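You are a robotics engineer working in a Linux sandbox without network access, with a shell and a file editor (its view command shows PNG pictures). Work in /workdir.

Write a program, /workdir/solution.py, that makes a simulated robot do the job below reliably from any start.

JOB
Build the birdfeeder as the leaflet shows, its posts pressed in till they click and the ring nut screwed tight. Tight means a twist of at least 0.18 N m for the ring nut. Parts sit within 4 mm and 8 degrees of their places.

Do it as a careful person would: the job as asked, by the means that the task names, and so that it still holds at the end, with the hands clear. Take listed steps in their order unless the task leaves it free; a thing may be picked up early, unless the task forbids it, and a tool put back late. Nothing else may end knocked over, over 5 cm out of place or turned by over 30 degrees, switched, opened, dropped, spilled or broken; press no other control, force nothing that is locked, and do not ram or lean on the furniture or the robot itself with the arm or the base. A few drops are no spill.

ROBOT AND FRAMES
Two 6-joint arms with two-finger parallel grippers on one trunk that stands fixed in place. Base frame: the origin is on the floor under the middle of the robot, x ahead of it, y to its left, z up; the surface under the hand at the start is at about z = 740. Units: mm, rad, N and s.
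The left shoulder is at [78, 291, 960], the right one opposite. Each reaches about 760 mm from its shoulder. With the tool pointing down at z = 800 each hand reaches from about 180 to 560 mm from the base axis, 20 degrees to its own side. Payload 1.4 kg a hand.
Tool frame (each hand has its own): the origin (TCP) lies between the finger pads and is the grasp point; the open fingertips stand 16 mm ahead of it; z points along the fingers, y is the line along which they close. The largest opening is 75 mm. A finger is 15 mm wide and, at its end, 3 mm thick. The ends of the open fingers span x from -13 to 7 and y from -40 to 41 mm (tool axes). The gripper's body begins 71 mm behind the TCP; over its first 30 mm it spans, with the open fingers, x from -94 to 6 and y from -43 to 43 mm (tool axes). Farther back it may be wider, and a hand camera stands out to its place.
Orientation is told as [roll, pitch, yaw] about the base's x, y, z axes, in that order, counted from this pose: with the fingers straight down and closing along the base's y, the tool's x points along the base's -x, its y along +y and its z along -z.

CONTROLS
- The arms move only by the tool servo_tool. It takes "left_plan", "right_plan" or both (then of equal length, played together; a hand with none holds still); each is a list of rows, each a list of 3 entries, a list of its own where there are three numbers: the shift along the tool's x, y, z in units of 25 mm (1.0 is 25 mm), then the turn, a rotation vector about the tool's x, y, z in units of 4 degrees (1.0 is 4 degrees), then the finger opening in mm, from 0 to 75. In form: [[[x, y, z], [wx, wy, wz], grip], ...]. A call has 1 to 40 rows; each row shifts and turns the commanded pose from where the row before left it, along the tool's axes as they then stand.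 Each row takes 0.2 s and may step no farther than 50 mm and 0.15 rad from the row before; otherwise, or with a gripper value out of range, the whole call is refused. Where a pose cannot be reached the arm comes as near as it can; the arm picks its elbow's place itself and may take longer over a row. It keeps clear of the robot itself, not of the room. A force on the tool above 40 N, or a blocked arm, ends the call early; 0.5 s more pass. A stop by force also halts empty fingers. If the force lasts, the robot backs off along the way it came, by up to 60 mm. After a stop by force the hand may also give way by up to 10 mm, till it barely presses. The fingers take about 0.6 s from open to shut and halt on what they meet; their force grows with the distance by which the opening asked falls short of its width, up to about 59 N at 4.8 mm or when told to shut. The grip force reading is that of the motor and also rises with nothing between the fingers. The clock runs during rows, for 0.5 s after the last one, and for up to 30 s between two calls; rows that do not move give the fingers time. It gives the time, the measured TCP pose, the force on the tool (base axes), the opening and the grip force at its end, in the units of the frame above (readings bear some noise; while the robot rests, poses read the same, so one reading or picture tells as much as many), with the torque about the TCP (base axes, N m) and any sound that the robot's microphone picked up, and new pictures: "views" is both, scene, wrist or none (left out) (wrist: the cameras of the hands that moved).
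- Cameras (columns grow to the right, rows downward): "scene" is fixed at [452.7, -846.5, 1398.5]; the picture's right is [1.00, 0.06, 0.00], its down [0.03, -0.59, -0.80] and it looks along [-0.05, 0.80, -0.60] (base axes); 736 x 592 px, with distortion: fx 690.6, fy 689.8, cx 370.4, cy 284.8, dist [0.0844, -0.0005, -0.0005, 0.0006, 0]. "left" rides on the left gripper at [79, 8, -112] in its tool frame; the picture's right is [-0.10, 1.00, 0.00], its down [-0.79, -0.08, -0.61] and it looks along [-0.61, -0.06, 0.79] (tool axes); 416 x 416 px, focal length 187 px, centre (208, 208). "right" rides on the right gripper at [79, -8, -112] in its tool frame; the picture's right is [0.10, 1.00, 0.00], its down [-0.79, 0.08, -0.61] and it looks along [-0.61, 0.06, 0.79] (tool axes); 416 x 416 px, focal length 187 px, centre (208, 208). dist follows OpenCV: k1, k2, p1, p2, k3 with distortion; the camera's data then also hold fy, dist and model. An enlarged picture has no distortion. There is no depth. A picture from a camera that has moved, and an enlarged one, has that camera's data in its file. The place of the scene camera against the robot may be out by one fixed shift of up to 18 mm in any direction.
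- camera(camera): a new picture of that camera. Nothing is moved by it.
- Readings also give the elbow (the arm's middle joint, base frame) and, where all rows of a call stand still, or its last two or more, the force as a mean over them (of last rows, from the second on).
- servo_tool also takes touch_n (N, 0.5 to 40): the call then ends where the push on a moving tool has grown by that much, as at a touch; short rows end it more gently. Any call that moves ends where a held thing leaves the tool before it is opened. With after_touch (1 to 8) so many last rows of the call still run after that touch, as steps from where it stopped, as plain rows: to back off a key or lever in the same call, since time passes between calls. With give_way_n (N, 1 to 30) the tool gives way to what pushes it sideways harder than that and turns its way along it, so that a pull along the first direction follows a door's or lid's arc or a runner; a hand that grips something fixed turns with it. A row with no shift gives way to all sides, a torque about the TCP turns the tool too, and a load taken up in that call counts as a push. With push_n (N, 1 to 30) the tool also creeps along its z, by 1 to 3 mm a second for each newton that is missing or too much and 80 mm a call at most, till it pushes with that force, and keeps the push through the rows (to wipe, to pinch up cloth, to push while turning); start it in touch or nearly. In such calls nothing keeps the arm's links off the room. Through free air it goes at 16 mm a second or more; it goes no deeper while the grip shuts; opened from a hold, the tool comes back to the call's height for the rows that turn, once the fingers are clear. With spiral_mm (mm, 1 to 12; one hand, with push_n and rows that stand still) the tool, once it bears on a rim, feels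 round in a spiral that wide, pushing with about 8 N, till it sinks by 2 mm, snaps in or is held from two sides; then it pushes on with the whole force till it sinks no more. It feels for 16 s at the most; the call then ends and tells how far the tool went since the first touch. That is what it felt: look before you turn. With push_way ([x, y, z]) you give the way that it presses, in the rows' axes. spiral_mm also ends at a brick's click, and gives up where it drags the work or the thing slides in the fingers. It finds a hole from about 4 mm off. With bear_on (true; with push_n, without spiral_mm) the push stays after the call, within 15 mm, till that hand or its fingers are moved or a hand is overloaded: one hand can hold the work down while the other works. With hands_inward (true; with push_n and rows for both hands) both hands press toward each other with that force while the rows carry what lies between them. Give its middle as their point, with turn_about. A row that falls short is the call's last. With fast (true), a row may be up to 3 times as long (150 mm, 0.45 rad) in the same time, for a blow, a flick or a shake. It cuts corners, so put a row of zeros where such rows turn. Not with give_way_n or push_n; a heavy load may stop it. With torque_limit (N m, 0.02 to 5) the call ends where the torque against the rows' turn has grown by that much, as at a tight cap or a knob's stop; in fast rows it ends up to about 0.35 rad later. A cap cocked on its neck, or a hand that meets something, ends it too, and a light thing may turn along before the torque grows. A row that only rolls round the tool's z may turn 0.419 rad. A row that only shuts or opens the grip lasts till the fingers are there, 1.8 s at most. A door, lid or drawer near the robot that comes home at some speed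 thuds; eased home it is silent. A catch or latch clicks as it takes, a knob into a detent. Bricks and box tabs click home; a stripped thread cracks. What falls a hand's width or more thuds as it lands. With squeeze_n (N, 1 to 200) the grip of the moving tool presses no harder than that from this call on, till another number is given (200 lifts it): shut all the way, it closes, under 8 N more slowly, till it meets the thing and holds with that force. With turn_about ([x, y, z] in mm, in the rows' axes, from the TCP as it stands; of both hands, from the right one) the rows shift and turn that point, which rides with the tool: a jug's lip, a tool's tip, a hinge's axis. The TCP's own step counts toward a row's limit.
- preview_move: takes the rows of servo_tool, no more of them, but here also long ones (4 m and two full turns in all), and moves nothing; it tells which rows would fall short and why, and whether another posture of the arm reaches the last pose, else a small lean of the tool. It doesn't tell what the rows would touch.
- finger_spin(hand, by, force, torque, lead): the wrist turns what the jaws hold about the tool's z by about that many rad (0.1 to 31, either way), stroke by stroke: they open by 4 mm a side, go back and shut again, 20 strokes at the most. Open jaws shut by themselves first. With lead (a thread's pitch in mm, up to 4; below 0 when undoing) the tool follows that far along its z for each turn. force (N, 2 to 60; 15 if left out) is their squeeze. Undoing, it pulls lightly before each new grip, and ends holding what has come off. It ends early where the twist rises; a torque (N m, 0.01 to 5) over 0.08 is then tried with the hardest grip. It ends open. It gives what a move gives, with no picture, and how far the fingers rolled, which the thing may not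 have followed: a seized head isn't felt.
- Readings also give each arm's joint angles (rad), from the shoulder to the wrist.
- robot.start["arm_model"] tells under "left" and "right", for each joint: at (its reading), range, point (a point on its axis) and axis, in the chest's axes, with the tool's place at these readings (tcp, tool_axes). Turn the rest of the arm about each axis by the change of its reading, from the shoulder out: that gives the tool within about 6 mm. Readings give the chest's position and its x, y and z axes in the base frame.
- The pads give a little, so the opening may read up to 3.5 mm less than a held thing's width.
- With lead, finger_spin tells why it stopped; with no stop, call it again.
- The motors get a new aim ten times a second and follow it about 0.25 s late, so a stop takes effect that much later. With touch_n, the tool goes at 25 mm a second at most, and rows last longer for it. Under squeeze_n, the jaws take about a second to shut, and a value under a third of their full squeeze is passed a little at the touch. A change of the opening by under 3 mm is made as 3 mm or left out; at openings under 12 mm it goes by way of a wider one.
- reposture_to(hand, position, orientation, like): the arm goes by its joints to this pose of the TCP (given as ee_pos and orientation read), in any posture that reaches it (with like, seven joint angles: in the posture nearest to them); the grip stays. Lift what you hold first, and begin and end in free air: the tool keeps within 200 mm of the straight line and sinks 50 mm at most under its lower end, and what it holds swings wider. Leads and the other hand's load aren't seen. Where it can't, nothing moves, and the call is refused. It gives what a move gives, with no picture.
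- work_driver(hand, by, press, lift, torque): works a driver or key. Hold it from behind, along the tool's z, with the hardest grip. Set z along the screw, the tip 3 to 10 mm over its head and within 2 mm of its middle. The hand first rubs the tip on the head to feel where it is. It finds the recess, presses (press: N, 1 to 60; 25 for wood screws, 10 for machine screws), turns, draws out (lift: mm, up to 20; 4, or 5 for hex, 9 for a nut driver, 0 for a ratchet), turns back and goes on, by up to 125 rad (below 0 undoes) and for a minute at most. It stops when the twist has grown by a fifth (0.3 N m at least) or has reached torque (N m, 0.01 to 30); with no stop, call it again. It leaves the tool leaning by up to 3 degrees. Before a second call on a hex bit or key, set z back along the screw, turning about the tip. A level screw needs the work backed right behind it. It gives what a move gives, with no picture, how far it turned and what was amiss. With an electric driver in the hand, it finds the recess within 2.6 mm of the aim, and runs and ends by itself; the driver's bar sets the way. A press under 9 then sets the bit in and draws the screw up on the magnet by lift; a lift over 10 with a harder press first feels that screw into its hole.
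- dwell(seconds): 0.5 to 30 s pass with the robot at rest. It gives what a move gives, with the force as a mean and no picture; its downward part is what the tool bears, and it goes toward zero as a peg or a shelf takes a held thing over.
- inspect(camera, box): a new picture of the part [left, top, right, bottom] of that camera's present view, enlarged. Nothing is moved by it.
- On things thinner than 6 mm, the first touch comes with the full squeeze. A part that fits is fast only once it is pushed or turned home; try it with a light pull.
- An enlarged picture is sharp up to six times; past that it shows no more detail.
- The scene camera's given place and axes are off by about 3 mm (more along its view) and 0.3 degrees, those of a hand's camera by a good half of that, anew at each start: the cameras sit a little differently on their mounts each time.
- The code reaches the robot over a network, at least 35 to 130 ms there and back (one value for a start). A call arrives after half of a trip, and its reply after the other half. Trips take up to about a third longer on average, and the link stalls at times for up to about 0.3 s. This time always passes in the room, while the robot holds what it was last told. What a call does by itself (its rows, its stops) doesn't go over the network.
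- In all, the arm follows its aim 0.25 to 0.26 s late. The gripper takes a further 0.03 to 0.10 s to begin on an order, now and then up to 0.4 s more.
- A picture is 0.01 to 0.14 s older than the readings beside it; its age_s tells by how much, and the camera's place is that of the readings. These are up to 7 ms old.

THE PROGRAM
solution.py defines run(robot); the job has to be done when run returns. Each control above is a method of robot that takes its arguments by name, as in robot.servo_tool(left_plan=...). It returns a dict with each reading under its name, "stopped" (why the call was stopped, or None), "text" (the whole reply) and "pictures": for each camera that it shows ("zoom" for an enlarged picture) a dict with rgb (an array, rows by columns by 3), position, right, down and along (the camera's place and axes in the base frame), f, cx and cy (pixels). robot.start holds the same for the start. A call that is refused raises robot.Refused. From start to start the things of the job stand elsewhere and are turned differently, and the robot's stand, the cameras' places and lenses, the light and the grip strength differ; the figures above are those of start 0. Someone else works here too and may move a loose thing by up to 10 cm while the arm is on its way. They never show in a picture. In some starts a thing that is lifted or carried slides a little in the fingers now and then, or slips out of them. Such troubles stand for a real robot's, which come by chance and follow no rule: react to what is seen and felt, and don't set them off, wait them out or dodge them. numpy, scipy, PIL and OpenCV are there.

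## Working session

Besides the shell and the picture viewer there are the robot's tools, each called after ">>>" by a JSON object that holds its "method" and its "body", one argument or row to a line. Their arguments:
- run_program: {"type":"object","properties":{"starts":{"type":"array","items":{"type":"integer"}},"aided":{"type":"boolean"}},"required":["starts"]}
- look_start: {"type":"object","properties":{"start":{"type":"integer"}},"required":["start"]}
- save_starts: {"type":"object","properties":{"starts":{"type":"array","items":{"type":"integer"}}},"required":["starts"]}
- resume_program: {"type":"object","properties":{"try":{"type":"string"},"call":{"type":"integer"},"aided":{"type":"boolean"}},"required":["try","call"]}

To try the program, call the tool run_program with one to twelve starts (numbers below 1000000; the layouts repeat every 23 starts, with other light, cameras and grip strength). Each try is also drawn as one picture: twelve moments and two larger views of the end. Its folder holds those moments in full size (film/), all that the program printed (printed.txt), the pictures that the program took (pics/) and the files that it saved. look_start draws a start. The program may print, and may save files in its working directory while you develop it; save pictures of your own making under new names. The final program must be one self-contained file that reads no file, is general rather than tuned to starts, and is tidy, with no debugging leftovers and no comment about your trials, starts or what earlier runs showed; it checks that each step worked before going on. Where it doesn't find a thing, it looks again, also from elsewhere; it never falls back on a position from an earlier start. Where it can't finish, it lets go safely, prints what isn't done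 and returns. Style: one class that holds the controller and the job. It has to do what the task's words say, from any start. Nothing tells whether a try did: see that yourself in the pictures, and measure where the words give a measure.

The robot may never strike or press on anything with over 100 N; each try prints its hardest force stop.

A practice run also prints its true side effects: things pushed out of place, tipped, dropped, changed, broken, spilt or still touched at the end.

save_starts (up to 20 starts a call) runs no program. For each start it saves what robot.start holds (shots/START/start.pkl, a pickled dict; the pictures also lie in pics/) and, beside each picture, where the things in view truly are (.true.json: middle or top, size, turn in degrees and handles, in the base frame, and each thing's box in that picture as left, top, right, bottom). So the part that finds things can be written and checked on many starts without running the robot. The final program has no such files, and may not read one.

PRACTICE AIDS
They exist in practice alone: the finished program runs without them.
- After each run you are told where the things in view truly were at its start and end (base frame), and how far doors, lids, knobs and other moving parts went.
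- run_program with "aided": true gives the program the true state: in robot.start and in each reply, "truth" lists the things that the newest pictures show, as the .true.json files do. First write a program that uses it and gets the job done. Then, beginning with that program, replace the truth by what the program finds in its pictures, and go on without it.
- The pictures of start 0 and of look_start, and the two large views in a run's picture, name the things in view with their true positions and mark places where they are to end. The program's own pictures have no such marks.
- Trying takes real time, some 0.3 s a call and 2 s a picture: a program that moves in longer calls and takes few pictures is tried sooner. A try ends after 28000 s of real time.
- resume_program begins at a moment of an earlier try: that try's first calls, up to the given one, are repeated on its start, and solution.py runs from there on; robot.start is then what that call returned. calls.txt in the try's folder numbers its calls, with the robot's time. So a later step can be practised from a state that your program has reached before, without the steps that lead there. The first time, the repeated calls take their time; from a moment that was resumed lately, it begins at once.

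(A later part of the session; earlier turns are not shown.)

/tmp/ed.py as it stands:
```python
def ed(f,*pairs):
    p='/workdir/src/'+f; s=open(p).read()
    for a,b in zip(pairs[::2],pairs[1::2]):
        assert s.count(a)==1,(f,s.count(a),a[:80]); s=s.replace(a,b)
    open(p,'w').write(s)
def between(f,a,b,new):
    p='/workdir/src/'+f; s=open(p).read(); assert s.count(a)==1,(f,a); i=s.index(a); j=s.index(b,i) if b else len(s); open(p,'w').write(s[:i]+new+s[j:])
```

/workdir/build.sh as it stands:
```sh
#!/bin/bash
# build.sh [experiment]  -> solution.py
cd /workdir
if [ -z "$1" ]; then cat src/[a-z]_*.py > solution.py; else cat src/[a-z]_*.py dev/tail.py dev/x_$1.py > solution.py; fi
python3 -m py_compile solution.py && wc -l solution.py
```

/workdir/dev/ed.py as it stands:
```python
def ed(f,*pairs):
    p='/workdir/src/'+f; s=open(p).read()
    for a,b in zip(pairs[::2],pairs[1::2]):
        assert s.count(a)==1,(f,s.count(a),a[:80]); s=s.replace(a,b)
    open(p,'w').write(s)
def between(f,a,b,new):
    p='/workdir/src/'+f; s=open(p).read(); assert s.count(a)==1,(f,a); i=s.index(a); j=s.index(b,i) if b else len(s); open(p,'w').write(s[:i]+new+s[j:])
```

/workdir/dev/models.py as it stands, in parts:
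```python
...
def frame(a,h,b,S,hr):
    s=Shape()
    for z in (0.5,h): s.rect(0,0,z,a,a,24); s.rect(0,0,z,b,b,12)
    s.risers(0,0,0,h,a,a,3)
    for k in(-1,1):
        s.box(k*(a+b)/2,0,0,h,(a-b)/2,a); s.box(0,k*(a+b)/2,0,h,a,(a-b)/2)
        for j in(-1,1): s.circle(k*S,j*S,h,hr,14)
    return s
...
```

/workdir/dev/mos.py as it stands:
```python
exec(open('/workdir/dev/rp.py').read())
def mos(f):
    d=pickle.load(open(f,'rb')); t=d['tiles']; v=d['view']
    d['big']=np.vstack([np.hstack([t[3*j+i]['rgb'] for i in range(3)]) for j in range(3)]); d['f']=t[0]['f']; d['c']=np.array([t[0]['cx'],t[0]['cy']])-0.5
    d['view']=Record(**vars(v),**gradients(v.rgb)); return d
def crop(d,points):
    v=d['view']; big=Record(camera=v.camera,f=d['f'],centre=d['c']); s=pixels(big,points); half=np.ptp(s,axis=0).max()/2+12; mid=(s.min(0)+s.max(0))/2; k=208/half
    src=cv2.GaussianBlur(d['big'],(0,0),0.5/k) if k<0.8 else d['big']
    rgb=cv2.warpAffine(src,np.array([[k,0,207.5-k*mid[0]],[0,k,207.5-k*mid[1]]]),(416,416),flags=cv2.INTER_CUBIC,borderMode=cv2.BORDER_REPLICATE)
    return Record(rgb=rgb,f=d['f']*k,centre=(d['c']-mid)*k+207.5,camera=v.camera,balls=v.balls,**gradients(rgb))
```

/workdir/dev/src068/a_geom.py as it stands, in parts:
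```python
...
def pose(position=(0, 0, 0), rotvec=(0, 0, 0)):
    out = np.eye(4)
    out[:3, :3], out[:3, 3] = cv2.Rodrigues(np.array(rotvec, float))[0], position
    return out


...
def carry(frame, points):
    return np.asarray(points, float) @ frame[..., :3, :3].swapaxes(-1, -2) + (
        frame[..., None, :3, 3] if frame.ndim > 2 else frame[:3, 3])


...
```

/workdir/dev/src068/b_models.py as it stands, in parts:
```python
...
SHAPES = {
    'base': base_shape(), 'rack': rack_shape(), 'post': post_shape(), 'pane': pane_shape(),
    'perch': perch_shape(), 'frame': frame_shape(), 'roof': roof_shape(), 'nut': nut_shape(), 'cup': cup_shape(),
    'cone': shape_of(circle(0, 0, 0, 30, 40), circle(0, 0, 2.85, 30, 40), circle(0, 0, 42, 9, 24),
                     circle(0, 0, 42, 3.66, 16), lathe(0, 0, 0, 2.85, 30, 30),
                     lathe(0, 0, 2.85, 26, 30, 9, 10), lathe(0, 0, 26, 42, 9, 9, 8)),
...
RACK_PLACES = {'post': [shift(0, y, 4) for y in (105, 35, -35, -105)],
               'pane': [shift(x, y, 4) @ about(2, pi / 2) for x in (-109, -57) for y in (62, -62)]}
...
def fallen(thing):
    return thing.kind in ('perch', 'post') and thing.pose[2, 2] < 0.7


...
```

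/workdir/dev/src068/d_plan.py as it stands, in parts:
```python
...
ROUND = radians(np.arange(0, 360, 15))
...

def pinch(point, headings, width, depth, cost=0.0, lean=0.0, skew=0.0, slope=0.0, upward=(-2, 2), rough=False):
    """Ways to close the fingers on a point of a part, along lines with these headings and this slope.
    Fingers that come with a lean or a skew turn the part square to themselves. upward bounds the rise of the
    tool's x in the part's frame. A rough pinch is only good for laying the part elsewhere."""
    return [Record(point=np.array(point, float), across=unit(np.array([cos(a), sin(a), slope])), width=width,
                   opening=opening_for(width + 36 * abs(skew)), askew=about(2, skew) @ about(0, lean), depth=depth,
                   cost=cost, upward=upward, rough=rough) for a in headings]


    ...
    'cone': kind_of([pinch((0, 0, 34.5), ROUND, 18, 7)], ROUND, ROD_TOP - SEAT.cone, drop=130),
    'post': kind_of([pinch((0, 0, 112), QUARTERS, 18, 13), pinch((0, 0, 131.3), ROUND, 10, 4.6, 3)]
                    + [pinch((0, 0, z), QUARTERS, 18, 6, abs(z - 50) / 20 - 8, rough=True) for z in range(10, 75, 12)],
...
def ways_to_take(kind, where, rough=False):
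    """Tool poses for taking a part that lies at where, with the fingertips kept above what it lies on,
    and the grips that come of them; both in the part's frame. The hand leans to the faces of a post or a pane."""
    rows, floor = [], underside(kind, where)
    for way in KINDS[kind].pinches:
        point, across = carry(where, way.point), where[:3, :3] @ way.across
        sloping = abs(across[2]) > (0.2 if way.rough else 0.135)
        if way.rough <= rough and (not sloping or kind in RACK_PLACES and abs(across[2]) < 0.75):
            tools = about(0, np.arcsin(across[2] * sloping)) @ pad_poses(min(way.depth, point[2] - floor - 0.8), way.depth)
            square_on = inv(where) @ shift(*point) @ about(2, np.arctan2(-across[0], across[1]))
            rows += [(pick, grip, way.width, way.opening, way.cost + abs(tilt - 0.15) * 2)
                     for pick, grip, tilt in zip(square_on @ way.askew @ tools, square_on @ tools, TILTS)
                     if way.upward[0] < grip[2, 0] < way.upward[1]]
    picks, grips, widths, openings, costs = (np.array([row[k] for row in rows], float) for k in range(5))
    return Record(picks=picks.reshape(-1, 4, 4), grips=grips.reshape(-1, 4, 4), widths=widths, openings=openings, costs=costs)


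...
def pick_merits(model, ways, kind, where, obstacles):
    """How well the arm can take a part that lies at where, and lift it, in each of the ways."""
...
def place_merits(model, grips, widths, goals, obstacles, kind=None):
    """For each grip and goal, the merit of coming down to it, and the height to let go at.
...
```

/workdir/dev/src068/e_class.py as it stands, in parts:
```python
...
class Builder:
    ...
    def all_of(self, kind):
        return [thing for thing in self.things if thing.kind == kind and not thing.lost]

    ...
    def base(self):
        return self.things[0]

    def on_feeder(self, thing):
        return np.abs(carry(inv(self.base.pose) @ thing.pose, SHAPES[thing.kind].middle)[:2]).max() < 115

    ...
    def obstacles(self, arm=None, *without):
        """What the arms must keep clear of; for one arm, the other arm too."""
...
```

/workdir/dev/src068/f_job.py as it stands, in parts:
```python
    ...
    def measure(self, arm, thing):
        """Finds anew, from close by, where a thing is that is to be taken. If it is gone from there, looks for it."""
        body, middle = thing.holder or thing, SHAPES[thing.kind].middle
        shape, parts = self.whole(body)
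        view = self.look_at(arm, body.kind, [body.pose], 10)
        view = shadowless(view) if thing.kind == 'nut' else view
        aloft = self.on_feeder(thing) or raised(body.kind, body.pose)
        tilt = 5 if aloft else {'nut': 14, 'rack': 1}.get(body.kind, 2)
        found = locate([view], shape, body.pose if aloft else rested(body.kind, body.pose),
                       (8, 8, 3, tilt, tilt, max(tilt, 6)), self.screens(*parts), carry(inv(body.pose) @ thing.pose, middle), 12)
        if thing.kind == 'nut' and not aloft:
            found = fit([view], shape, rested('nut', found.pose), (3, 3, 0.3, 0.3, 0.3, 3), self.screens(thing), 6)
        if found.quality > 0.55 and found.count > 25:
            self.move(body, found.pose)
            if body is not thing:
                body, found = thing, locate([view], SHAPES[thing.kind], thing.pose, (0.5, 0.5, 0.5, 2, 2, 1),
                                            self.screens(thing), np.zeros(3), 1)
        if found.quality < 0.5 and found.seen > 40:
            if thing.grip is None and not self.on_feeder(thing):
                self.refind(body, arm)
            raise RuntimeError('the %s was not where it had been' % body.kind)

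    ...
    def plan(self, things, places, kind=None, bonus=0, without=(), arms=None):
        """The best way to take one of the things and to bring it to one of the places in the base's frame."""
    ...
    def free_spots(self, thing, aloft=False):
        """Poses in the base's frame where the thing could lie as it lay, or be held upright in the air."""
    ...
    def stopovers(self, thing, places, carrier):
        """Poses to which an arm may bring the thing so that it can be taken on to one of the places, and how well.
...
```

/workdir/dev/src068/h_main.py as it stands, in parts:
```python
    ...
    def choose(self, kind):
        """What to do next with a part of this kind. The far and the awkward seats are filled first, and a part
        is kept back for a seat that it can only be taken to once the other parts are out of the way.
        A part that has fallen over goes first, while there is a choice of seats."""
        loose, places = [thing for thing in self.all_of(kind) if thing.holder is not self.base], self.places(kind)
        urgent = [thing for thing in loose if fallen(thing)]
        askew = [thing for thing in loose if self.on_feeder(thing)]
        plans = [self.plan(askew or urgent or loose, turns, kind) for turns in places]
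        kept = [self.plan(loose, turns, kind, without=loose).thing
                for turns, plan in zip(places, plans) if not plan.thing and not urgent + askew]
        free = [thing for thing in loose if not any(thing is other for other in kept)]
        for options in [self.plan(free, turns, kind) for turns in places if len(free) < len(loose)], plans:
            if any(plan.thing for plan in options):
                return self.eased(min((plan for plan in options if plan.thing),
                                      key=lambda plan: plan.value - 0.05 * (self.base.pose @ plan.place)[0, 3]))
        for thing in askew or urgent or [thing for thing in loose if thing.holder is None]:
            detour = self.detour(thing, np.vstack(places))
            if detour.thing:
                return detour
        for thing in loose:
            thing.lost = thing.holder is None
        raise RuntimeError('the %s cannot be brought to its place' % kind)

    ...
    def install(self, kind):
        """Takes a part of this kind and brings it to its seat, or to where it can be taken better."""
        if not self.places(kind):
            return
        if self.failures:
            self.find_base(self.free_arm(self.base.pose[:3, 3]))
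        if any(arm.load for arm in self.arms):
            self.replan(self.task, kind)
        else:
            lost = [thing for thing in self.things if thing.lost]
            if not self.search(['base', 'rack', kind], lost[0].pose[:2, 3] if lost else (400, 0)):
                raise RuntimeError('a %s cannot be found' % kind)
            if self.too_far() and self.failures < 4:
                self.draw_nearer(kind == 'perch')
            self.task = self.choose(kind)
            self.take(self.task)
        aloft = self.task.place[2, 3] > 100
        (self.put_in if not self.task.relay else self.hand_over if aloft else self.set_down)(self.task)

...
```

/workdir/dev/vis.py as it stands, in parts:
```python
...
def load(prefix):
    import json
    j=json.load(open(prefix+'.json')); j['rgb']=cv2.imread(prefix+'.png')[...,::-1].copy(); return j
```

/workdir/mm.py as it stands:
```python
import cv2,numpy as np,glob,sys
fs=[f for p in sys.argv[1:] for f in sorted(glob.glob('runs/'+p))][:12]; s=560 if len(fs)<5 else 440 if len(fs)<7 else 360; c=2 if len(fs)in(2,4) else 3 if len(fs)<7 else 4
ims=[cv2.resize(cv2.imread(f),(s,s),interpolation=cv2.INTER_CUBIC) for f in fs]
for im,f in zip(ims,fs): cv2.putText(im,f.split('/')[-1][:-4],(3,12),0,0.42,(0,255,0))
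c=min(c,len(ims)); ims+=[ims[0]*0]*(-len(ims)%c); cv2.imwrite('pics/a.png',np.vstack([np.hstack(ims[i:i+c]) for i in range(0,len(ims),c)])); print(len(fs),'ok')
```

View /workdir/pics/a.png

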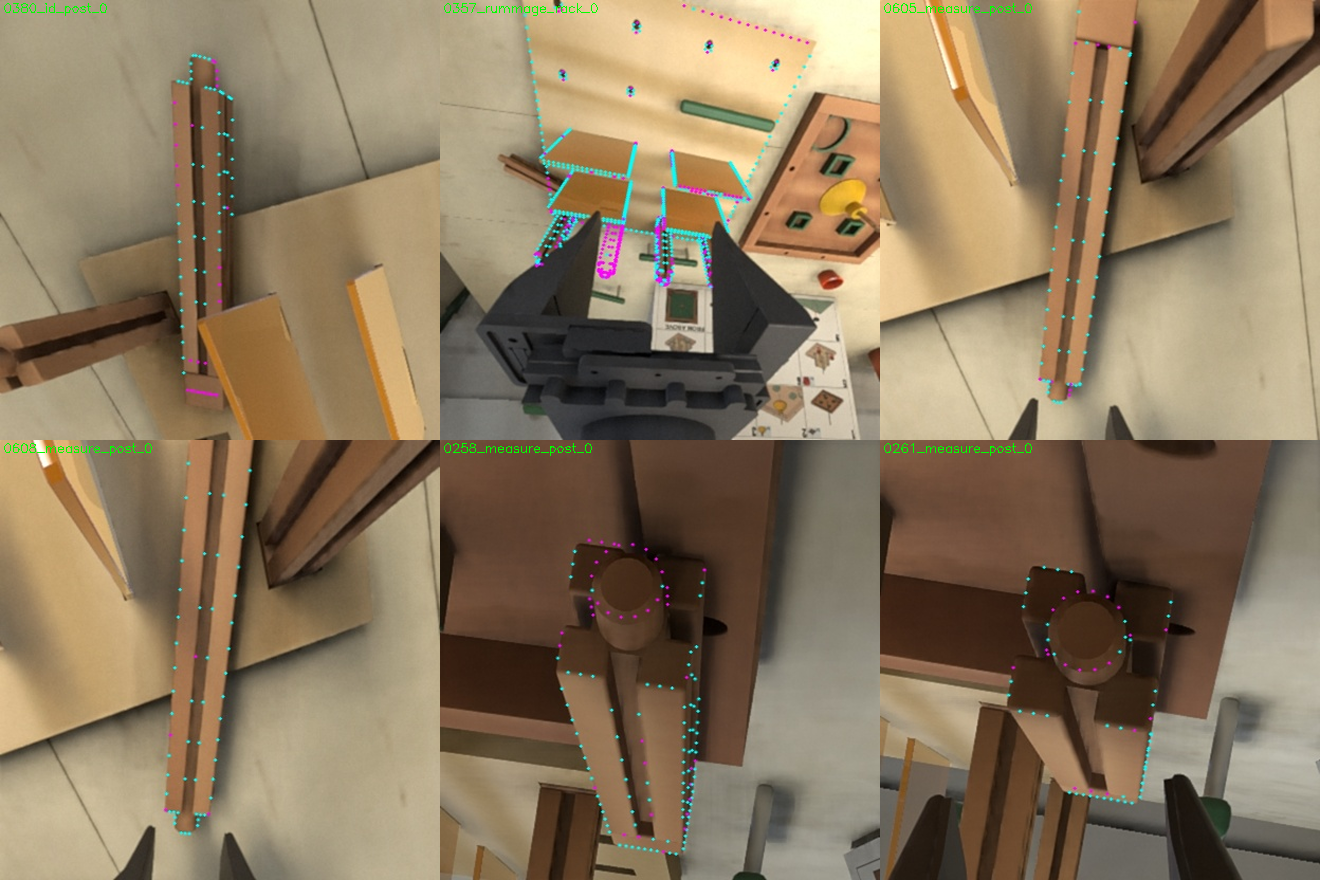

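```bash
cd /workdir && awk -F'[][ ]' '$2>=276 && $2<=318' runs/068_start87/log.txt | grep -v "CHECKP\|find_base\|-> None\|plan   post\|scan" | cut -c1-170 | head -20; echo; awk -F'[][ ]' '$2>=200 && $2<=250' runs/068_start88/log.txt | grep -v "CHECKP\|find_base\|-> None\|plan   post\|scan" | cut -c1-170 | head -20; echo; grep -v "CHECKP\|find_base\|-> None\|plan   post\|scan\|take RAISED\|install RAISED\|TROUBLE" runs/068_start86/log.txt | tail -32 | head -24| cut -c1-170; echo;  grep -v "CHECKP\|find_base\|-> None\|plan   post\|scan\|take RAISED\|install RAISED\|TROUBLE" runs/068_start89/log.txt | tail -34 | head -26 | cut -c1-170
```

```text
[276 474s 761w] line_up RAISED the left arm was stopped on its way
[276 474s 761w] line_up RAISED the left arm was stopped on its way
[276 474s 761w] install RAISED the left arm was stopped on its way
[278 474s 762w] TROUBLE the left arm was stopped on its way []
[278 474s 762w] install post
[280 477s 765w] search ['base', 'rack', 'post'] 
[282 479s 768w]   fit rummage base q0.85 752 [ 0.41  0.06  0.66 -0.02 -0.2   0.07]
[289 501s 831w]   fit rummage rack q0.76 592 [-4.06  1.2  -1.03  0.38  0.21  0.05]
[296 522s 883w]   fit rummage base q0.92 801 [-0.33  0.68 -0.84 -0.04 -0.03 -0.06]
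[303 542s 934w]   fit rummage rack q0.87 701 [ 0.91 -0.9  -0.9   0.29  0.33 -0.18]
[311 561s 970w]   identify post OK s0.56/0.75 q0.83 113 [573.5 232.6 748.3  70.6  66.7  66.2]
[311 561s 970w] draw_nearer False
[311 561s 971w]   no plan
[311 561s 971w]   no plan
[311 561s 971w]   no plan
[311 561s 972w]   no plan
[311 561s 973w] plan  
[311 561s 973w]   no plan
[311 561s 974w] plan  
[311 561s 974w]   no plan

[200 372s 423w] line_up RAISED the right arm was stopped on its way
[200 372s 423w] line_up RAISED the right arm was stopped on its way
[200 372s 423w] install RAISED the right arm was stopped on its way
[202 372s 424w] TROUBLE the right arm was stopped on its way []
[202 372s 424w] install post
[204 376s 429w] search ['base', 'rack', 'post'] 
[207 385s 435w]   fit rummage base q0.90 803 [-0.95 -0.65  0.13  0.05 -0.05 -0.23]
[214 406s 477w]   fit rummage rack q0.84 563 [-2.84  0.74 -0.19 -0.18  0.39  0.14]
[220 421s 515w]   fit rummage base q0.91 817 [ 0.3  -0.12 -0.11  0.05 -0.01  0.07]
[226 439s 570w]   fit rummage rack q0.78 557 [ 0.27 -0.21  1.55  0.09 -0.24 -0.09]
[235 456s 614w]   identify post OK s0.55/0.75 q0.86 117 [ 608.5 -315.8  748.9   77.4   54.8   53.9]
[235 456s 614w]   no plan
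[235 456s 614w]   no plan
[235 456s 614w]   no plan
[235 456s 614w]   no plan
[235 456s 615w] plan  
[235 456s 616w]   no plan
[235 456s 618w] plan  
[235 456s 618w]   no plan
[235 456s 618w] install RAISED the post cannot be brought to its place

[722 1347s 1811w] grasp 
[724 1349s 1813w]   fit measure post q0.33 49 [-7.44  4.78  1.43 -2.88  5.05 -1.84]
[724 1349s 1813w] grasp RAISED the post was not where it had been
[726 1349s 1815w] install post
[728 1354s 1818w] search ['base', 'rack', 'post'] 
[728 1354s 1818w]   plan left v13.4 [360.  65.] -45/78/0 -> [-45.  45.] -46/77/0 rel 0.0 grip [  3.79   3.79 136.87]
[728 1354s 1818w]   plan left v15.9 [360.  65.] -75/24/0 -> [-45. -45.] 13/23/0 rel 0.0 grip [  3.61   0.97 144.16]
[728 1354s 1819w]   plan right v15.6 [360.  65.] 0/45/0 -> [ 45. -45.] -1/44/0 rel 0.0 grip [  0.     3.18 115.26]
[728 1354s 1819w] take 
[729 1359s 1821w] grasp 
[731 1362s 1825w]   fit measure post q0.48 33 [-3.87  1.16  2.02 -1.66 -1.01 15.69]
[731 1362s 1825w] grasp RAISED the post was not where it had been
[733 1362s 1827w] install post
[735 1367s 1830w] search ['base', 'rack', 'post'] 
[735 1367s 1830w]   plan left v17.7 [360.  65.] -90/54/0 -> [-45.  45.] -90/54/0 rel 0.0 grip [  3.81  -0.   113.91]
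[735 1367s 1831w]   plan right v18.4 [360.  65.] 0/35/0 -> [-45. -45.] 0/34/0 rel 0.0 grip [  0.     2.46 116.12]
[735 1367s 1831w]   plan left v16.0 [360.  65.] -90/35/0 -> [ 45. -45.] 0/34/0 rel 0.0 grip [  2.46  -0.   116.12]
[735 1367s 1831w] take 
[736 1371s 1834w] grasp 
[738 1374s 1837w]   fit measure post q0.33 34 [-8.78  2.35  0.16  0.28  0.95 -1.25]
[738 1374s 1837w] grasp RAISED the post was not where it had been
[740 1374s 1839w] install post
[742 1379s 1842w] search ['base', 'rack', 'post'] 
[742 1379s 1842w]   plan left v19.7 [360.  65.] 14/45/0 -> [-45.  45.] -75/44/0 rel 0.0 grip [ -1.65   6.15 142.96]

[534 970s 1489w] grasp 
[536 975s 1495w]   fit measure post q0.69 97 [ 0.2   3.    0.39  0.32 -0.44  0.3 ]
[539 979s 1502w]   fit measure post q0.71 85 [ 0.21  0.3  -0.18  0.13  0.18 -0.1 ]
[543 985s 1506w] grasp RAISED the post was not gripped well
[547 989s 1510w] install post
[549 993s 1514w] search ['base', 'rack', 'post'] 
[552 1000s 1519w]   fit rummage base q0.83 938 [ 0.04  0.01 -0.14  0.03 -0.05  0.06]
[553 1000s 1537w]   plan right v12.1 [279.92  34.43] 70/35/14 -> [45. 45.] 163/-54/0 rel 0.0 grip [  3.23  12.04 136.8 ]
[553 1000s 1537w] take 
[554 1016s 1541w] grasp 
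[556 1020s 1546w]   fit measure post q0.71 82 [ 1.07  2.44 -0.09  0.49 -0.33  0.03]
[559 1024s 1553w]   fit measure post q0.74 100 [-0.35  0.78 -0.09  0.13  0.22  0.02]
[563 1030s 1557w] grasp RAISED the post was not gripped well
[567 1034s 1561w] install post
[569 1038s 1564w] search ['base', 'rack', 'post'] 
[572 1047s 1570w]   fit rummage base q0.88 1002 [-0.67  0.88 -0.34  0.04  0.    0.22]
[573 1047s 1590w]   plan right v5.5 [281.03  37.1 ] 70/35/14 -> [45. 45.] 163/-53/0 rel 0.0 grip [  3.21  11.98 136.94]
[573 1047s 1590w] take 
[574 1062s 1593w] grasp 
[576 1066s 1598w]   fit measure post q0.73 87 [-1.53  0.4   0.24  1.2   0.02  0.94]
[579 1069s 1603w]   fit measure post q0.76 97 [ 1.81 -0.52  0.02  0.2   0.22 -0.34]
[583 1076s 1607w] grasp RAISED the post was not gripped well
[587 1080s 1611w] install post
[589 1084s 1615w] search ['base', 'rack', 'post'] 
[592 1091s 1620w]   fit rummage base q0.84 943 [ 0.32  0.44  0.02  0.04 -0.07  0.12]
[593 1091s 1641w]   plan right v13.0 [278.78  35.21] 72/24/14 -> [45. 45.] 163/-65/0 rel 0.0 grip [  3.32  12.38 135.18]
```

```bash
cd /workdir && cat dev/st.py | head -30; ls runs/068_start87/state | tail -4; ls runs/068_start88/state | head -20 | tr '\n' ' '; cat /tmp/t2.py; grep -n "def post_shape" -A16 src/b_models.py; grep -n "POST_TOP\b.*=" src/b_models.py | head -3
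```

```text
exec(open('/workdir/dev/off.py').read())
exec(compile(''.join(open(f).read() for f in sorted(glob.glob('/workdir/src/[e-z]_*.py'))),'class','exec'))
def load(run,n):
    state,reading,start=pickle.load(open('/workdir/runs/%s/state/%s.pkl'%(run,n),'rb'))
    b=Builder.__new__(Builder); b.__dict__.update(state); b.reading=reading; b.robot=Record(start=start); [t.__dict__.setdefault('takes',0) for t in b.things]; return b
339.pkl
346.pkl
349.pkl
index.txt
142.pkl 163.pkl 182.pkl 200.pkl 235.pkl 250.pkl 284.pkl 299.pkl 313.pkl 347.pkl 350.pkl index.txt exec(open('/workdir/dev/mos.py').read())
import time
def ty(T):
    z=T[:3,2]; y=T[:3,1]; yaw=np.arctan2(-y[0],y[1]); return '%d/%d/%d'%(np.degrees(yaw),np.degrees(np.arctan2(z[0]*cos(yaw)+z[1]*sin(yaw),-z[2])),np.degrees(np.arcsin(y[2])))
b=load('064_start71',357); b.failures=1
t=[t for t in b.things if t.lost][0]; t.lost=False
rng=np.random.default_rng(1); sh=SHAPES['post']
poses=[shift(439,135.5,767.5)@about(2,np.arctan2(-.99,.045))@about(1,np.arccos(-0.105))@about(2,radians(26))@shift(z=-68)]
pts=np.array(list(product((-8.85,8.85),(-8.85,8.85),np.linspace(0,125,20))))
while len(poses)<16:
    P=shift(rng.uniform(350,570),rng.uniform(-280,250),0)@about(2,rng.uniform(0,6.28)); best=None
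    for sl in radians(range(-20,21,2)):
        for z in np.arange(749,790,1.):
            Q=P@shift(z=z)@about(1,pi/2+sl)@shift(z=-68); p=carry(Q,pts)
            if p[:,2].min()>TABLE and clearance(np.c_[p,np.zeros(len(p))][None],b.standing(t))[0]>0: break
        else: continue
        if best is None or z<best[0]: best=z,Q
    if best: poses.append(best[1])
for P in poses:
    t.pose=P; t.lost=False; t0=time.time()
    try:
        p=b.choose('post'); print(carry(P,sh.middle).round(),P[:3,2].round(2),p.thing is t,p.arm.name,round(p.value,1),'relay' if p.relay else 'direct',ty(P@p.pick),ty(b.base.pose@p.place@p.grip),p.grip[:3,3].round(),round(time.time()-t0))
    except RuntimeError as e: print(carry(P,sh.middle).round(),P[:3,2].round(2),e)
122:def post_shape(half=8.85, groove=2.05):
123-    pieces = [risers(0, 0, 1, POST_SHOULDER, half, half, 16), square(0, 0, 0, half, 10),
124-              risers(0, 0, 15, POST_SHOULDER, groove, half, 7),
125-              risers(0, 0, 15, POST_SHOULDER, half, groove, 7), block(0, 0, 0, POST_SHOULDER, half, half),
126-              square(0, 0, 15, half, 4), lathe(0, 0, POST_SHOULDER, POST_TOP, 5, 5, 3), circle(0, 0, POST_TOP, 4.5, 16)]
127-    for i, j in CORNERS:
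128-        corner = (i * half, j * half, POST_SHOULDER)
129-        pieces += [line((i * groove, j * half, POST_SHOULDER), corner, 3),
130-                   line((i * half, j * groove, POST_SHOULDER), corner, 3)]
131-    return shape_of(*pieces)
132-
133-
134-def pane_shape(half=39.2, thick=1.4):
135-    return shape_of(block(0, 0, 0, PANE_TOP, half, thick), risers(0, 0, 0, PANE_TOP, half, thick, 22),
136-                    *(line((-half, k * thick, z), (half, k * thick, z), 18)
137-                      for k in SIGNS for z in (0, PANE_TOP)))
138-
101:POST_SHOULDER, POST_TOP, PANE_TOP, EYE = 125.7, 136.0, 108.0, 28.0
```

```bash
cd /workdir && cat > /tmp/t3.py <<'EOF'
exec(open('/workdir/dev/mos.py').read())
import time
def ty(T):
    z=T[:3,2]; y=T[:3,1]; yaw=np.arctan2(-y[0],y[1]); return '%d/%d/%d'%(np.degrees(yaw),np.degrees(np.arctan2(z[0]*cos(yaw)+z[1]*sin(yaw),-z[2])),np.degrees(np.arcsin(y[2])))
sh=SHAPES['post']
for run,n in (('068_start87',311),('068_start88',235)):
    b=load(run,n); b.failures=1
    t=[t for t in b.things if t.kind=='post' and t.holder is None][0]; t.lost=False; P=t.pose
    print(run,carry(P,sh.middle).round(),P[:3,2].round(2),'base',b.base.pose[:2,3],'rack',b.all_of('rack')[0].pose[:2,3])
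    for arm in b.arms:
        ways=ways_to_take('post',P,True)
        m=pick_merits(arm.model,ways,'post',P,b.obstacles(None,t)); m0=pick_merits(arm.model,ways,'post',P,[])
        print(arm.name,len(m),np.isfinite(m).sum(),np.isfinite(m0).sum(),m.max())
    t0=time.time()
    try:
        p=b.choose('post'); print(p.thing is t,p.arm.name,round(p.value,1),'relay' if p.relay else 'direct',ty(P@p.pick),ty(b.base.pose@p.place@p.grip),p.grip[:3,3].round(),round(time.time()-t0))
    except RuntimeError as e: print(e)
EOF
python3 /tmp/t3.py
```

```text
068_start87 [641. 228. 748.] [ 1.   -0.06  0.  ] base [515.81  77.86] rack [ 546.64 -244.56]
left 336 25 26 12.312810982547974
right 336 0 0 -inf
the post cannot be brought to its place
068_start88 [ 672. -339.  749.] [ 0.94 -0.34 -0.  ] base [437.32  -0.32] rack [ 530.74 -296.09]
left 336 0 0 -inf
right 336 0 18 -inf
the post cannot be brought to its place
```

```bash
cd /workdir && awk -F'[][ ]' '$2>=346 && $2<=432' runs/068_start89/log.txt | grep -v "CHECKP\|find_base\|-> None\|plan   post\|scan\|rummage" | cut -c1-190 | head -64
```

```text
[346 578s 817w] grasp RAISED the post was not where it had been
[346 578s 817w] take RAISED the post was not where it had been
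[346 578s 817w] install RAISED the post was not where it had been
[348 578s 819w] TROUBLE the post was not where it had been []
[348 578s 819w] install post
[350 595s 823w] search ['base', 'rack', 'post'] 
[350 595s 824w]   plan right v14.4 [ 516.29 -164.63] 88/65/0 -> [45. 45.] 0/65/-1 rel 0.0 grip [ -0.    -4.32 112.06]
[350 595s 824w] take 
[351 600s 827w] grasp 
[353 603s 834w]   fit measure post q0.76 60 [-0.95 -9.3   5.81 -1.17 -1.42  0.94]
[356 606s 837w]   fit measure post q0.86 73 [-0.27 -1.   -0.19 -3.2   0.09 -0.05]
[358 608s 839w]   fit measure post q0.91 81 [-0.42  2.51  0.33  0.39  0.07 -0.53]
[360 609s 841w]   fit measure post q0.85 73 [-0.1   0.27  0.11 -0.29 -0.06 -0.5 ]
[365 614s 846w]   held 17.2 [-0.37 -0.   -0.23 -0.    0.    0.  ]
[367 617s 849w] line_up 
[367 617s 849w] line_up 
[369 624s 869w]   fit fit_feeder base q0.80 376 [-0.94  1.22 -0.71  0.05  0.23 -0.03]
[369 624s 869w] watch  
[371 631s 878w]   fit fit_feeder base q0.83 717 [-0.31 -1.3   0.83 -0.03  0.18 -0.  ]
[371 631s 878w]   eye [ 89.47 324.   180.69] -104/49/0
[371 631s 878w] measure_load 
[372 631s 880w]   fit fit_feeder base q0.82 351 [-0.07 -0.08  0.29  0.01 -0.01  0.03]
[373 631s 899w]   fit fit_feeder base q0.87 371 [-0.21  0.26  0.06 -0.01  0.04  0.06]
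[373 631s 908w]   seen None [-10.73   4.18  46.  ] rot [-1.52 -4.13 -0.51] F [-0.6, 0.5, 1.9] lag [-0.45  0.18  0.75] w 17.2
[374 640s 914w]     step<line_up [-2.15 -0.97 26.07] rot [ 0.32 -0.82 -0.53] F [-2.4, -3.1, 3.2] lag [-1.13 -0.22 -2.82] w 17.2
[374 640s 914w] measure_load 
[375 640s 915w]   fit fit_feeder base q0.82 467 [ 0.97 -1.4  -0.23  0.03  0.02 -0.14]
[376 640s 925w]   fit fit_feeder base q0.83 349 [-0.02  0.28 -0.14 -0.03  0.04  0.06]
[376 640s 929w]   seen None [ 1.65 -1.27 14.74] rot [-0.06 -3.53 -0.27] F [-2.4, -3.1, 3.2] lag [-2.23 -0.14 -2.86] w 17.2
[376 640s 929w]   offset [ 1.65 -1.27 14.74]
[376 640s 929w] enter 
[377 646s 933w]     step<enter [ 2.12 -0.12 14.15] rot [0.17 0.18 0.02] F [-2.2, -3.5, 0.0] lag [-0.65 -0.06 -1.04] w 17.2
[377 646s 933w] measure_load 
[378 646s 934w]   fit fit_feeder base q0.84 411 [-0.42  0.19  0.41 -0.01  0.01  0.11]
[379 646s 938w]   fit fit_feeder base q0.91 306 [-0.02  0.09  0.04 -0.02  0.02  0.01]
[379 646s 939w]   seen None [13.22  0.11 23.15] rot [0.37 6.27 0.58] F [-2.2, -3.5, 0.0] lag [-1.44  0.37 -1.08] w 17.2
[380 649s 942w]     step<aim_at_mouth [ 0.47 -0.39 21.31] rot [ 0.    0.48 -0.44] F [-3.7, -1.1, 8.2] lag [-1.62  0.57 -5.61] w 17.2
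[380 649s 942w] measure_load 
[381 649s 943w]   fit fit_feeder base q0.81 371 [-0.03 -0.21 -1.15 -0.    0.06 -0.  ]
[382 649s 964w]   fit fit_feeder base q0.84 329 [ 0.26  0.29 -0.05 -0.01  0.01  0.04]
[382 649s 966w]   seen None [-1.62 -0.37 32.78] rot [ 0.12  4.15 -1.12] F [-3.7, -1.1, 8.2] lag [-2.6   0.95 -5.68] w 17.2
[383 657s 969w]     step<aim_at_mouth [-11.07  -2.16  30.83] rot [ 0.84 -1.88 -1.58] F [-4.1, -1.8, 13.3] lag [ -8.4    1.16 -17.7 ] w 17.2
[383 657s 969w] measure_load 
[384 657s 972w]   fit fit_feeder base q0.80 336 [-0.94  1.81 -1.67 -0.    0.08  0.35]
[385 657s 977w]   fit fit_feeder base q0.82 352 [ 0.21  0.22  0.02 -0.    0.    0.  ]
[385 657s 982w]   seen None [-11.28  -0.28  29.51] rot [ 0.75 -6.17 -1.71] F [-4.1, -1.8, 13.3] lag [ -9.24   1.28 -17.89] w 17.2
[385 657s 982w] enter RAISED the right hand is held back
[385 657s 982w] install RAISED the right hand is held back
[387 657s 988w] TROUBLE the right hand is held back []
[388 664s 991w]     glide<reach [-20.46  -4.86  23.13] rot [ 2.59 -5.05 -0.74] F [1.2, 2.6, -2.0] lag [-0.03 -0.07  1.12] w 17.0
[388 664s 991w] install post
[390 665s 994w] redirect   post
[390 665s 994w]   -> True
[390 665s 994w] line_up 
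[390 665s 994w] line_up 
[393 672s 1006w]   fit fit_feeder base q0.78 369 [-1.01  2.29  0.04  0.18  0.13 -0.  ]
[393 672s 1006w] watch  
[395 676s 1012w]   fit fit_feeder base q0.83 708 [ 0.6  -1.58  0.08 -0.08 -0.08 -0.02]
[395 676s 1012w]   eye [-143.62  279.68  213.51] -25/37/0
[395 676s 1012w] measure_load 
[396 676s 1014w]   fit fit_feeder base q0.79 330 [-0.27 -0.2   0.15  0.01 -0.    0.04]
[397 676s 1031w]   fit fit_feeder base q0.86 324 [ 0.29 -0.11  0.18 -0.02  0.01 -0.01]
[397 676s 1031w]   seen None [ 8.64  5.86 34.15] rot [-1.35  2.74 -0.44] F [0.6, -1.0, -2.2] lag [-1.35  0.91  1.32] w 17.0
[398 683s 1033w]     step<line_up [ 3.06 -2.17 22.28] rot [0.12 0.62 0.23] F [0.1, -1.3, 2.6] lag [ 0.74 -0.76  1.22] w 17.0
```

```bash
cd /workdir && ls runs/068_start89/v | grep jpg | awk '$0>"0359" && $0<"0386"' | tr '\n' ' '; python3 mm.py '068_start89/v/0360*jpg' '068_start89/v/037[2-9]*post*jpg'
```

```text
0360_measure_post_0.jpg 0369_fit_feeder_base_0.jpg 0371_fit_feeder_base_0.jpg 0372_fit_feeder_base_0.jpg 0373_fit_feeder_base_0.jpg 0375_fit_feeder_base_0.jpg 0376_fit_feeder_base_0.jpg 0378_fit_feeder_base_0.jpg 0379_fit_feeder_base_0.jpg 0381_fit_feeder_base_0.jpg 0382_fit_feeder_base_0.jpg 0384_fit_feeder_base_0.jpg 0385_fit_feeder_base_0.jpg 1 ok
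```

View /workdir/pics/a.png

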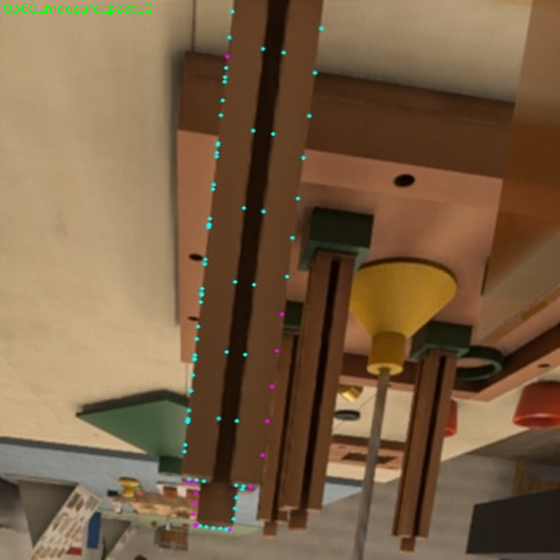

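```bash
cd /workdir && cat > /tmp/e.py <<'EOF'
exec(open('/workdir/dev/ed.py').read())
ed('h_main.py',"aloft = self.task.place[2, 3] > 100","aloft = carry(self.task.place, SHAPES[self.task.thing.kind].middle)[2] > 100")
ed('d_plan.py',"upward=(-2, 2), rough=False):","upward=(-2, 2), rough=False,\n          upright=False):",
 """tool's x in the part's frame. A rough pinch is only good for laying the part elsewhere.\"\"\"""",
 """tool's x in the part's frame. A rough pinch is only good for laying the part elsewhere, an upright one
    only for a part that stands.\"\"\"""",
 "cost=cost, upward=upward, rough=rough)","cost=cost, upward=upward, rough=rough, upright=upright)",
 "pinch((0, 0, 131.3), ROUND, 10, 4.6, 3)]","pinch((0, 0, 131.3), ROUND, 10, 4.6, 3, upright=True)]",
 """        if way.rough <= rough and (not sloping or kind in RACK_PLACES and abs(across[2]) < 0.75):
""","""        allowed = way.rough <= rough and (not way.upright or where[2, 2] > 0.99)
        if allowed and (not sloping or kind in RACK_PLACES and abs(across[2]) < 0.75):
""")
ed('f_job.py',"""            if thing.grip is None and not self.on_feeder(thing):
                self.refind""","""            if thing.grip is None and (self.failures > 2 or not self.on_feeder(thing)):
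                self.refind""")
ed('h_main.py',"""            detour = self.detour(thing, np.vstack(places))
            if detour.thing:
                return detour
""","""            detour = self.detour(thing, np.vstack(places))
            detour = detour if detour.thing or not fallen(thing) else self.plan([thing], self.free_spots(thing))
            if detour.thing:
                return detour
""")
EOF
python3 /tmp/e.py; python3 /tmp/t3.py
```

```text
068_start87 [641. 228. 748.] [ 1.   -0.06  0.  ] base [515.81  77.86] rack [ 546.64 -244.56]
left 168 19 19 12.312810982547974
right 168 0 0 -inf
the post cannot be brought to its place
068_start88 [ 672. -339.  749.] [ 0.94 -0.34 -0.  ] base [437.32  -0.32] rack [ 530.74 -296.09]
left 168 0 0 -inf
right 168 0 15 -inf
the post cannot be brought to its place
```

```bash
cd /workdir && cat > /tmp/t4.py <<'EOF'
exec(open('/workdir/dev/mos.py').read())
b=load('068_start87',311); b.failures=1
t=[t for t in b.things if t.kind=='post' and t.holder is None][0]; t.lost=False; P=t.pose
print(len(b.free_spots(t)),len(b.free_spots(t,True)))
places=np.vstack(b.places('post'))
s,o=b.stopovers(t,places,b.arms[0]); print(len(s),o[:3])
ways=ways_to_take('post',P,True); m=pick_merits(b.arms[0].model,ways,'post',P,b.obstacles(None,t))
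for k in np.flatnonzero(np.isfinite(m)): print(ways.grips[k][:3,3].round(),ways.grips[k][:3,2].round(2),ways.grips[k][:3,0].round(2),m[k].round(1))
EOF
python3 /tmp/t4.py
```

```text
84 192
192 [11.68 11.68 11.68]
[ -0.   8. 109.] [ 0.01 -0.71  0.71] [ 0.01 -0.71 -0.71] 3.0
[-0. 11.  9.] [ 0.01 -0.98  0.21] [ 0.   -0.21 -0.98] 4.6
[-0. 11.  7.] [ 0.01 -0.91  0.41] [ 0.   -0.41 -0.91] 10.9
[-0. 11.  5.] [ 0.01 -0.82  0.57] [ 0.   -0.57 -0.82] 10.6
[-0. 10.  4.] [ 0.01 -0.71  0.71] [ 0.01 -0.71 -0.71] 10.2
[-0. 11. 19.] [ 0.01 -0.91  0.41] [ 0.   -0.41 -0.91] 11.4
[-0. 11. 17.] [ 0.01 -0.82  0.57] [ 0.   -0.57 -0.82] 11.0
[-0. 10. 16.] [ 0.01 -0.71  0.71] [ 0.01 -0.71 -0.71] 10.7
[-0. 11. 31.] [ 0.01 -0.91  0.41] [ 0.   -0.41 -0.91] 11.9
[-0. 11. 29.] [ 0.01 -0.82  0.57] [ 0.   -0.57 -0.82] 11.5
[-0. 10. 28.] [ 0.01 -0.71  0.71] [ 0.01 -0.71 -0.71] 11.2
[-0. 11. 43.] [ 0.01 -0.91  0.41] [ 0.   -0.41 -0.91] 12.3
[-0. 11. 41.] [ 0.01 -0.82  0.57] [ 0.   -0.57 -0.82] 11.9
[-0. 10. 40.] [ 0.01 -0.71  0.71] [ 0.01 -0.71 -0.71] 11.6
[-0. 11. 55.] [ 0.01 -0.91  0.41] [ 0.   -0.41 -0.91] 9.1
[-0. 11. 53.] [ 0.01 -0.82  0.57] [ 0.   -0.57 -0.82] 11.6
[-0. 10. 52.] [ 0.01 -0.71  0.71] [ 0.01 -0.71 -0.71] 11.3
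[-0. 11. 65.] [ 0.01 -0.82  0.57] [ 0.   -0.57 -0.82] 10.9
[-0. 10. 64.] [ 0.01 -0.71  0.71] [ 0.01 -0.71 -0.71] 10.5
```

```bash
cd /workdir && cat >> /tmp/t4.py <<'EOF'
print('---')
p=b.plan([t],b.free_spots(t)); print(p.thing is t,p.value)
g=np.isfinite(m)
v,r=place_merits(b.arms[0].model,ways.grips[g],ways.widths[g],b.base.pose@b.free_spots(t),b.obstacles(None,t)); print(np.isfinite(v).sum())
print(np.unique(carry(b.base.pose@b.free_spots(t),(0,0,68)).round(),axis=0))
EOF
python3 /tmp/t4.py | sed -n '/---/,$p'
```

```text
---
False -inf
0
[[[ 260. -520.  749.]
  [ 253. -485.  749.]
  [ 230. -459.  749.]
  ...
  [ 188. -583.  749.]
  [ 222. -577.  749.]
  [ 249. -553.  749.]]

 [[ 267. -555.  749.]
  [ 260. -520.  749.]
  [ 237. -494.  749.]
  ...
  [ 195. -618.  749.]
  [ 229. -611.  749.]
  [ 256. -588.  749.]]

 [[ 271. -487.  749.]
  [ 264. -452.  749.]
  [ 241. -426.  749.]
  ...
  [ 199. -550.  749.]
  [ 234. -543.  749.]
  [ 260. -520.  749.]]

 ...

 [[ 684. -562.  749.]
  [ 678. -528.  749.]
  [ 654. -501.  749.]
  ...
  [ 612. -626.  749.]
  [ 647. -619.  749.]
  [ 673. -595.  749.]]

 [[ 689. -494.  749.]
  [ 682. -460.  749.]
  [ 659. -433.  749.]
  ...
  [ 617. -558.  749.]
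  [ 651. -551.  749.]
  [ 678. -528.  749.]]

 [[ 696. -529.  749.]
  [ 689. -494.  749.]
  [ 666. -468.  749.]
  ...
  [ 623. -592.  749.]
  [ 658. -585.  749.]
  [ 684. -562.  749.]]]
```

```bash
cd /workdir && cat > /tmp/e.py <<'EOF'
exec(open('/workdir/dev/ed.py').read())
ed('h_main.py',"""            detour = detour if detour.thing or not fallen(thing) else self.plan([thing], self.free_spots(thing))
""","")
EOF
python3 /tmp/e.py; ./build.sh job
```

```text
2479 solution.py
```

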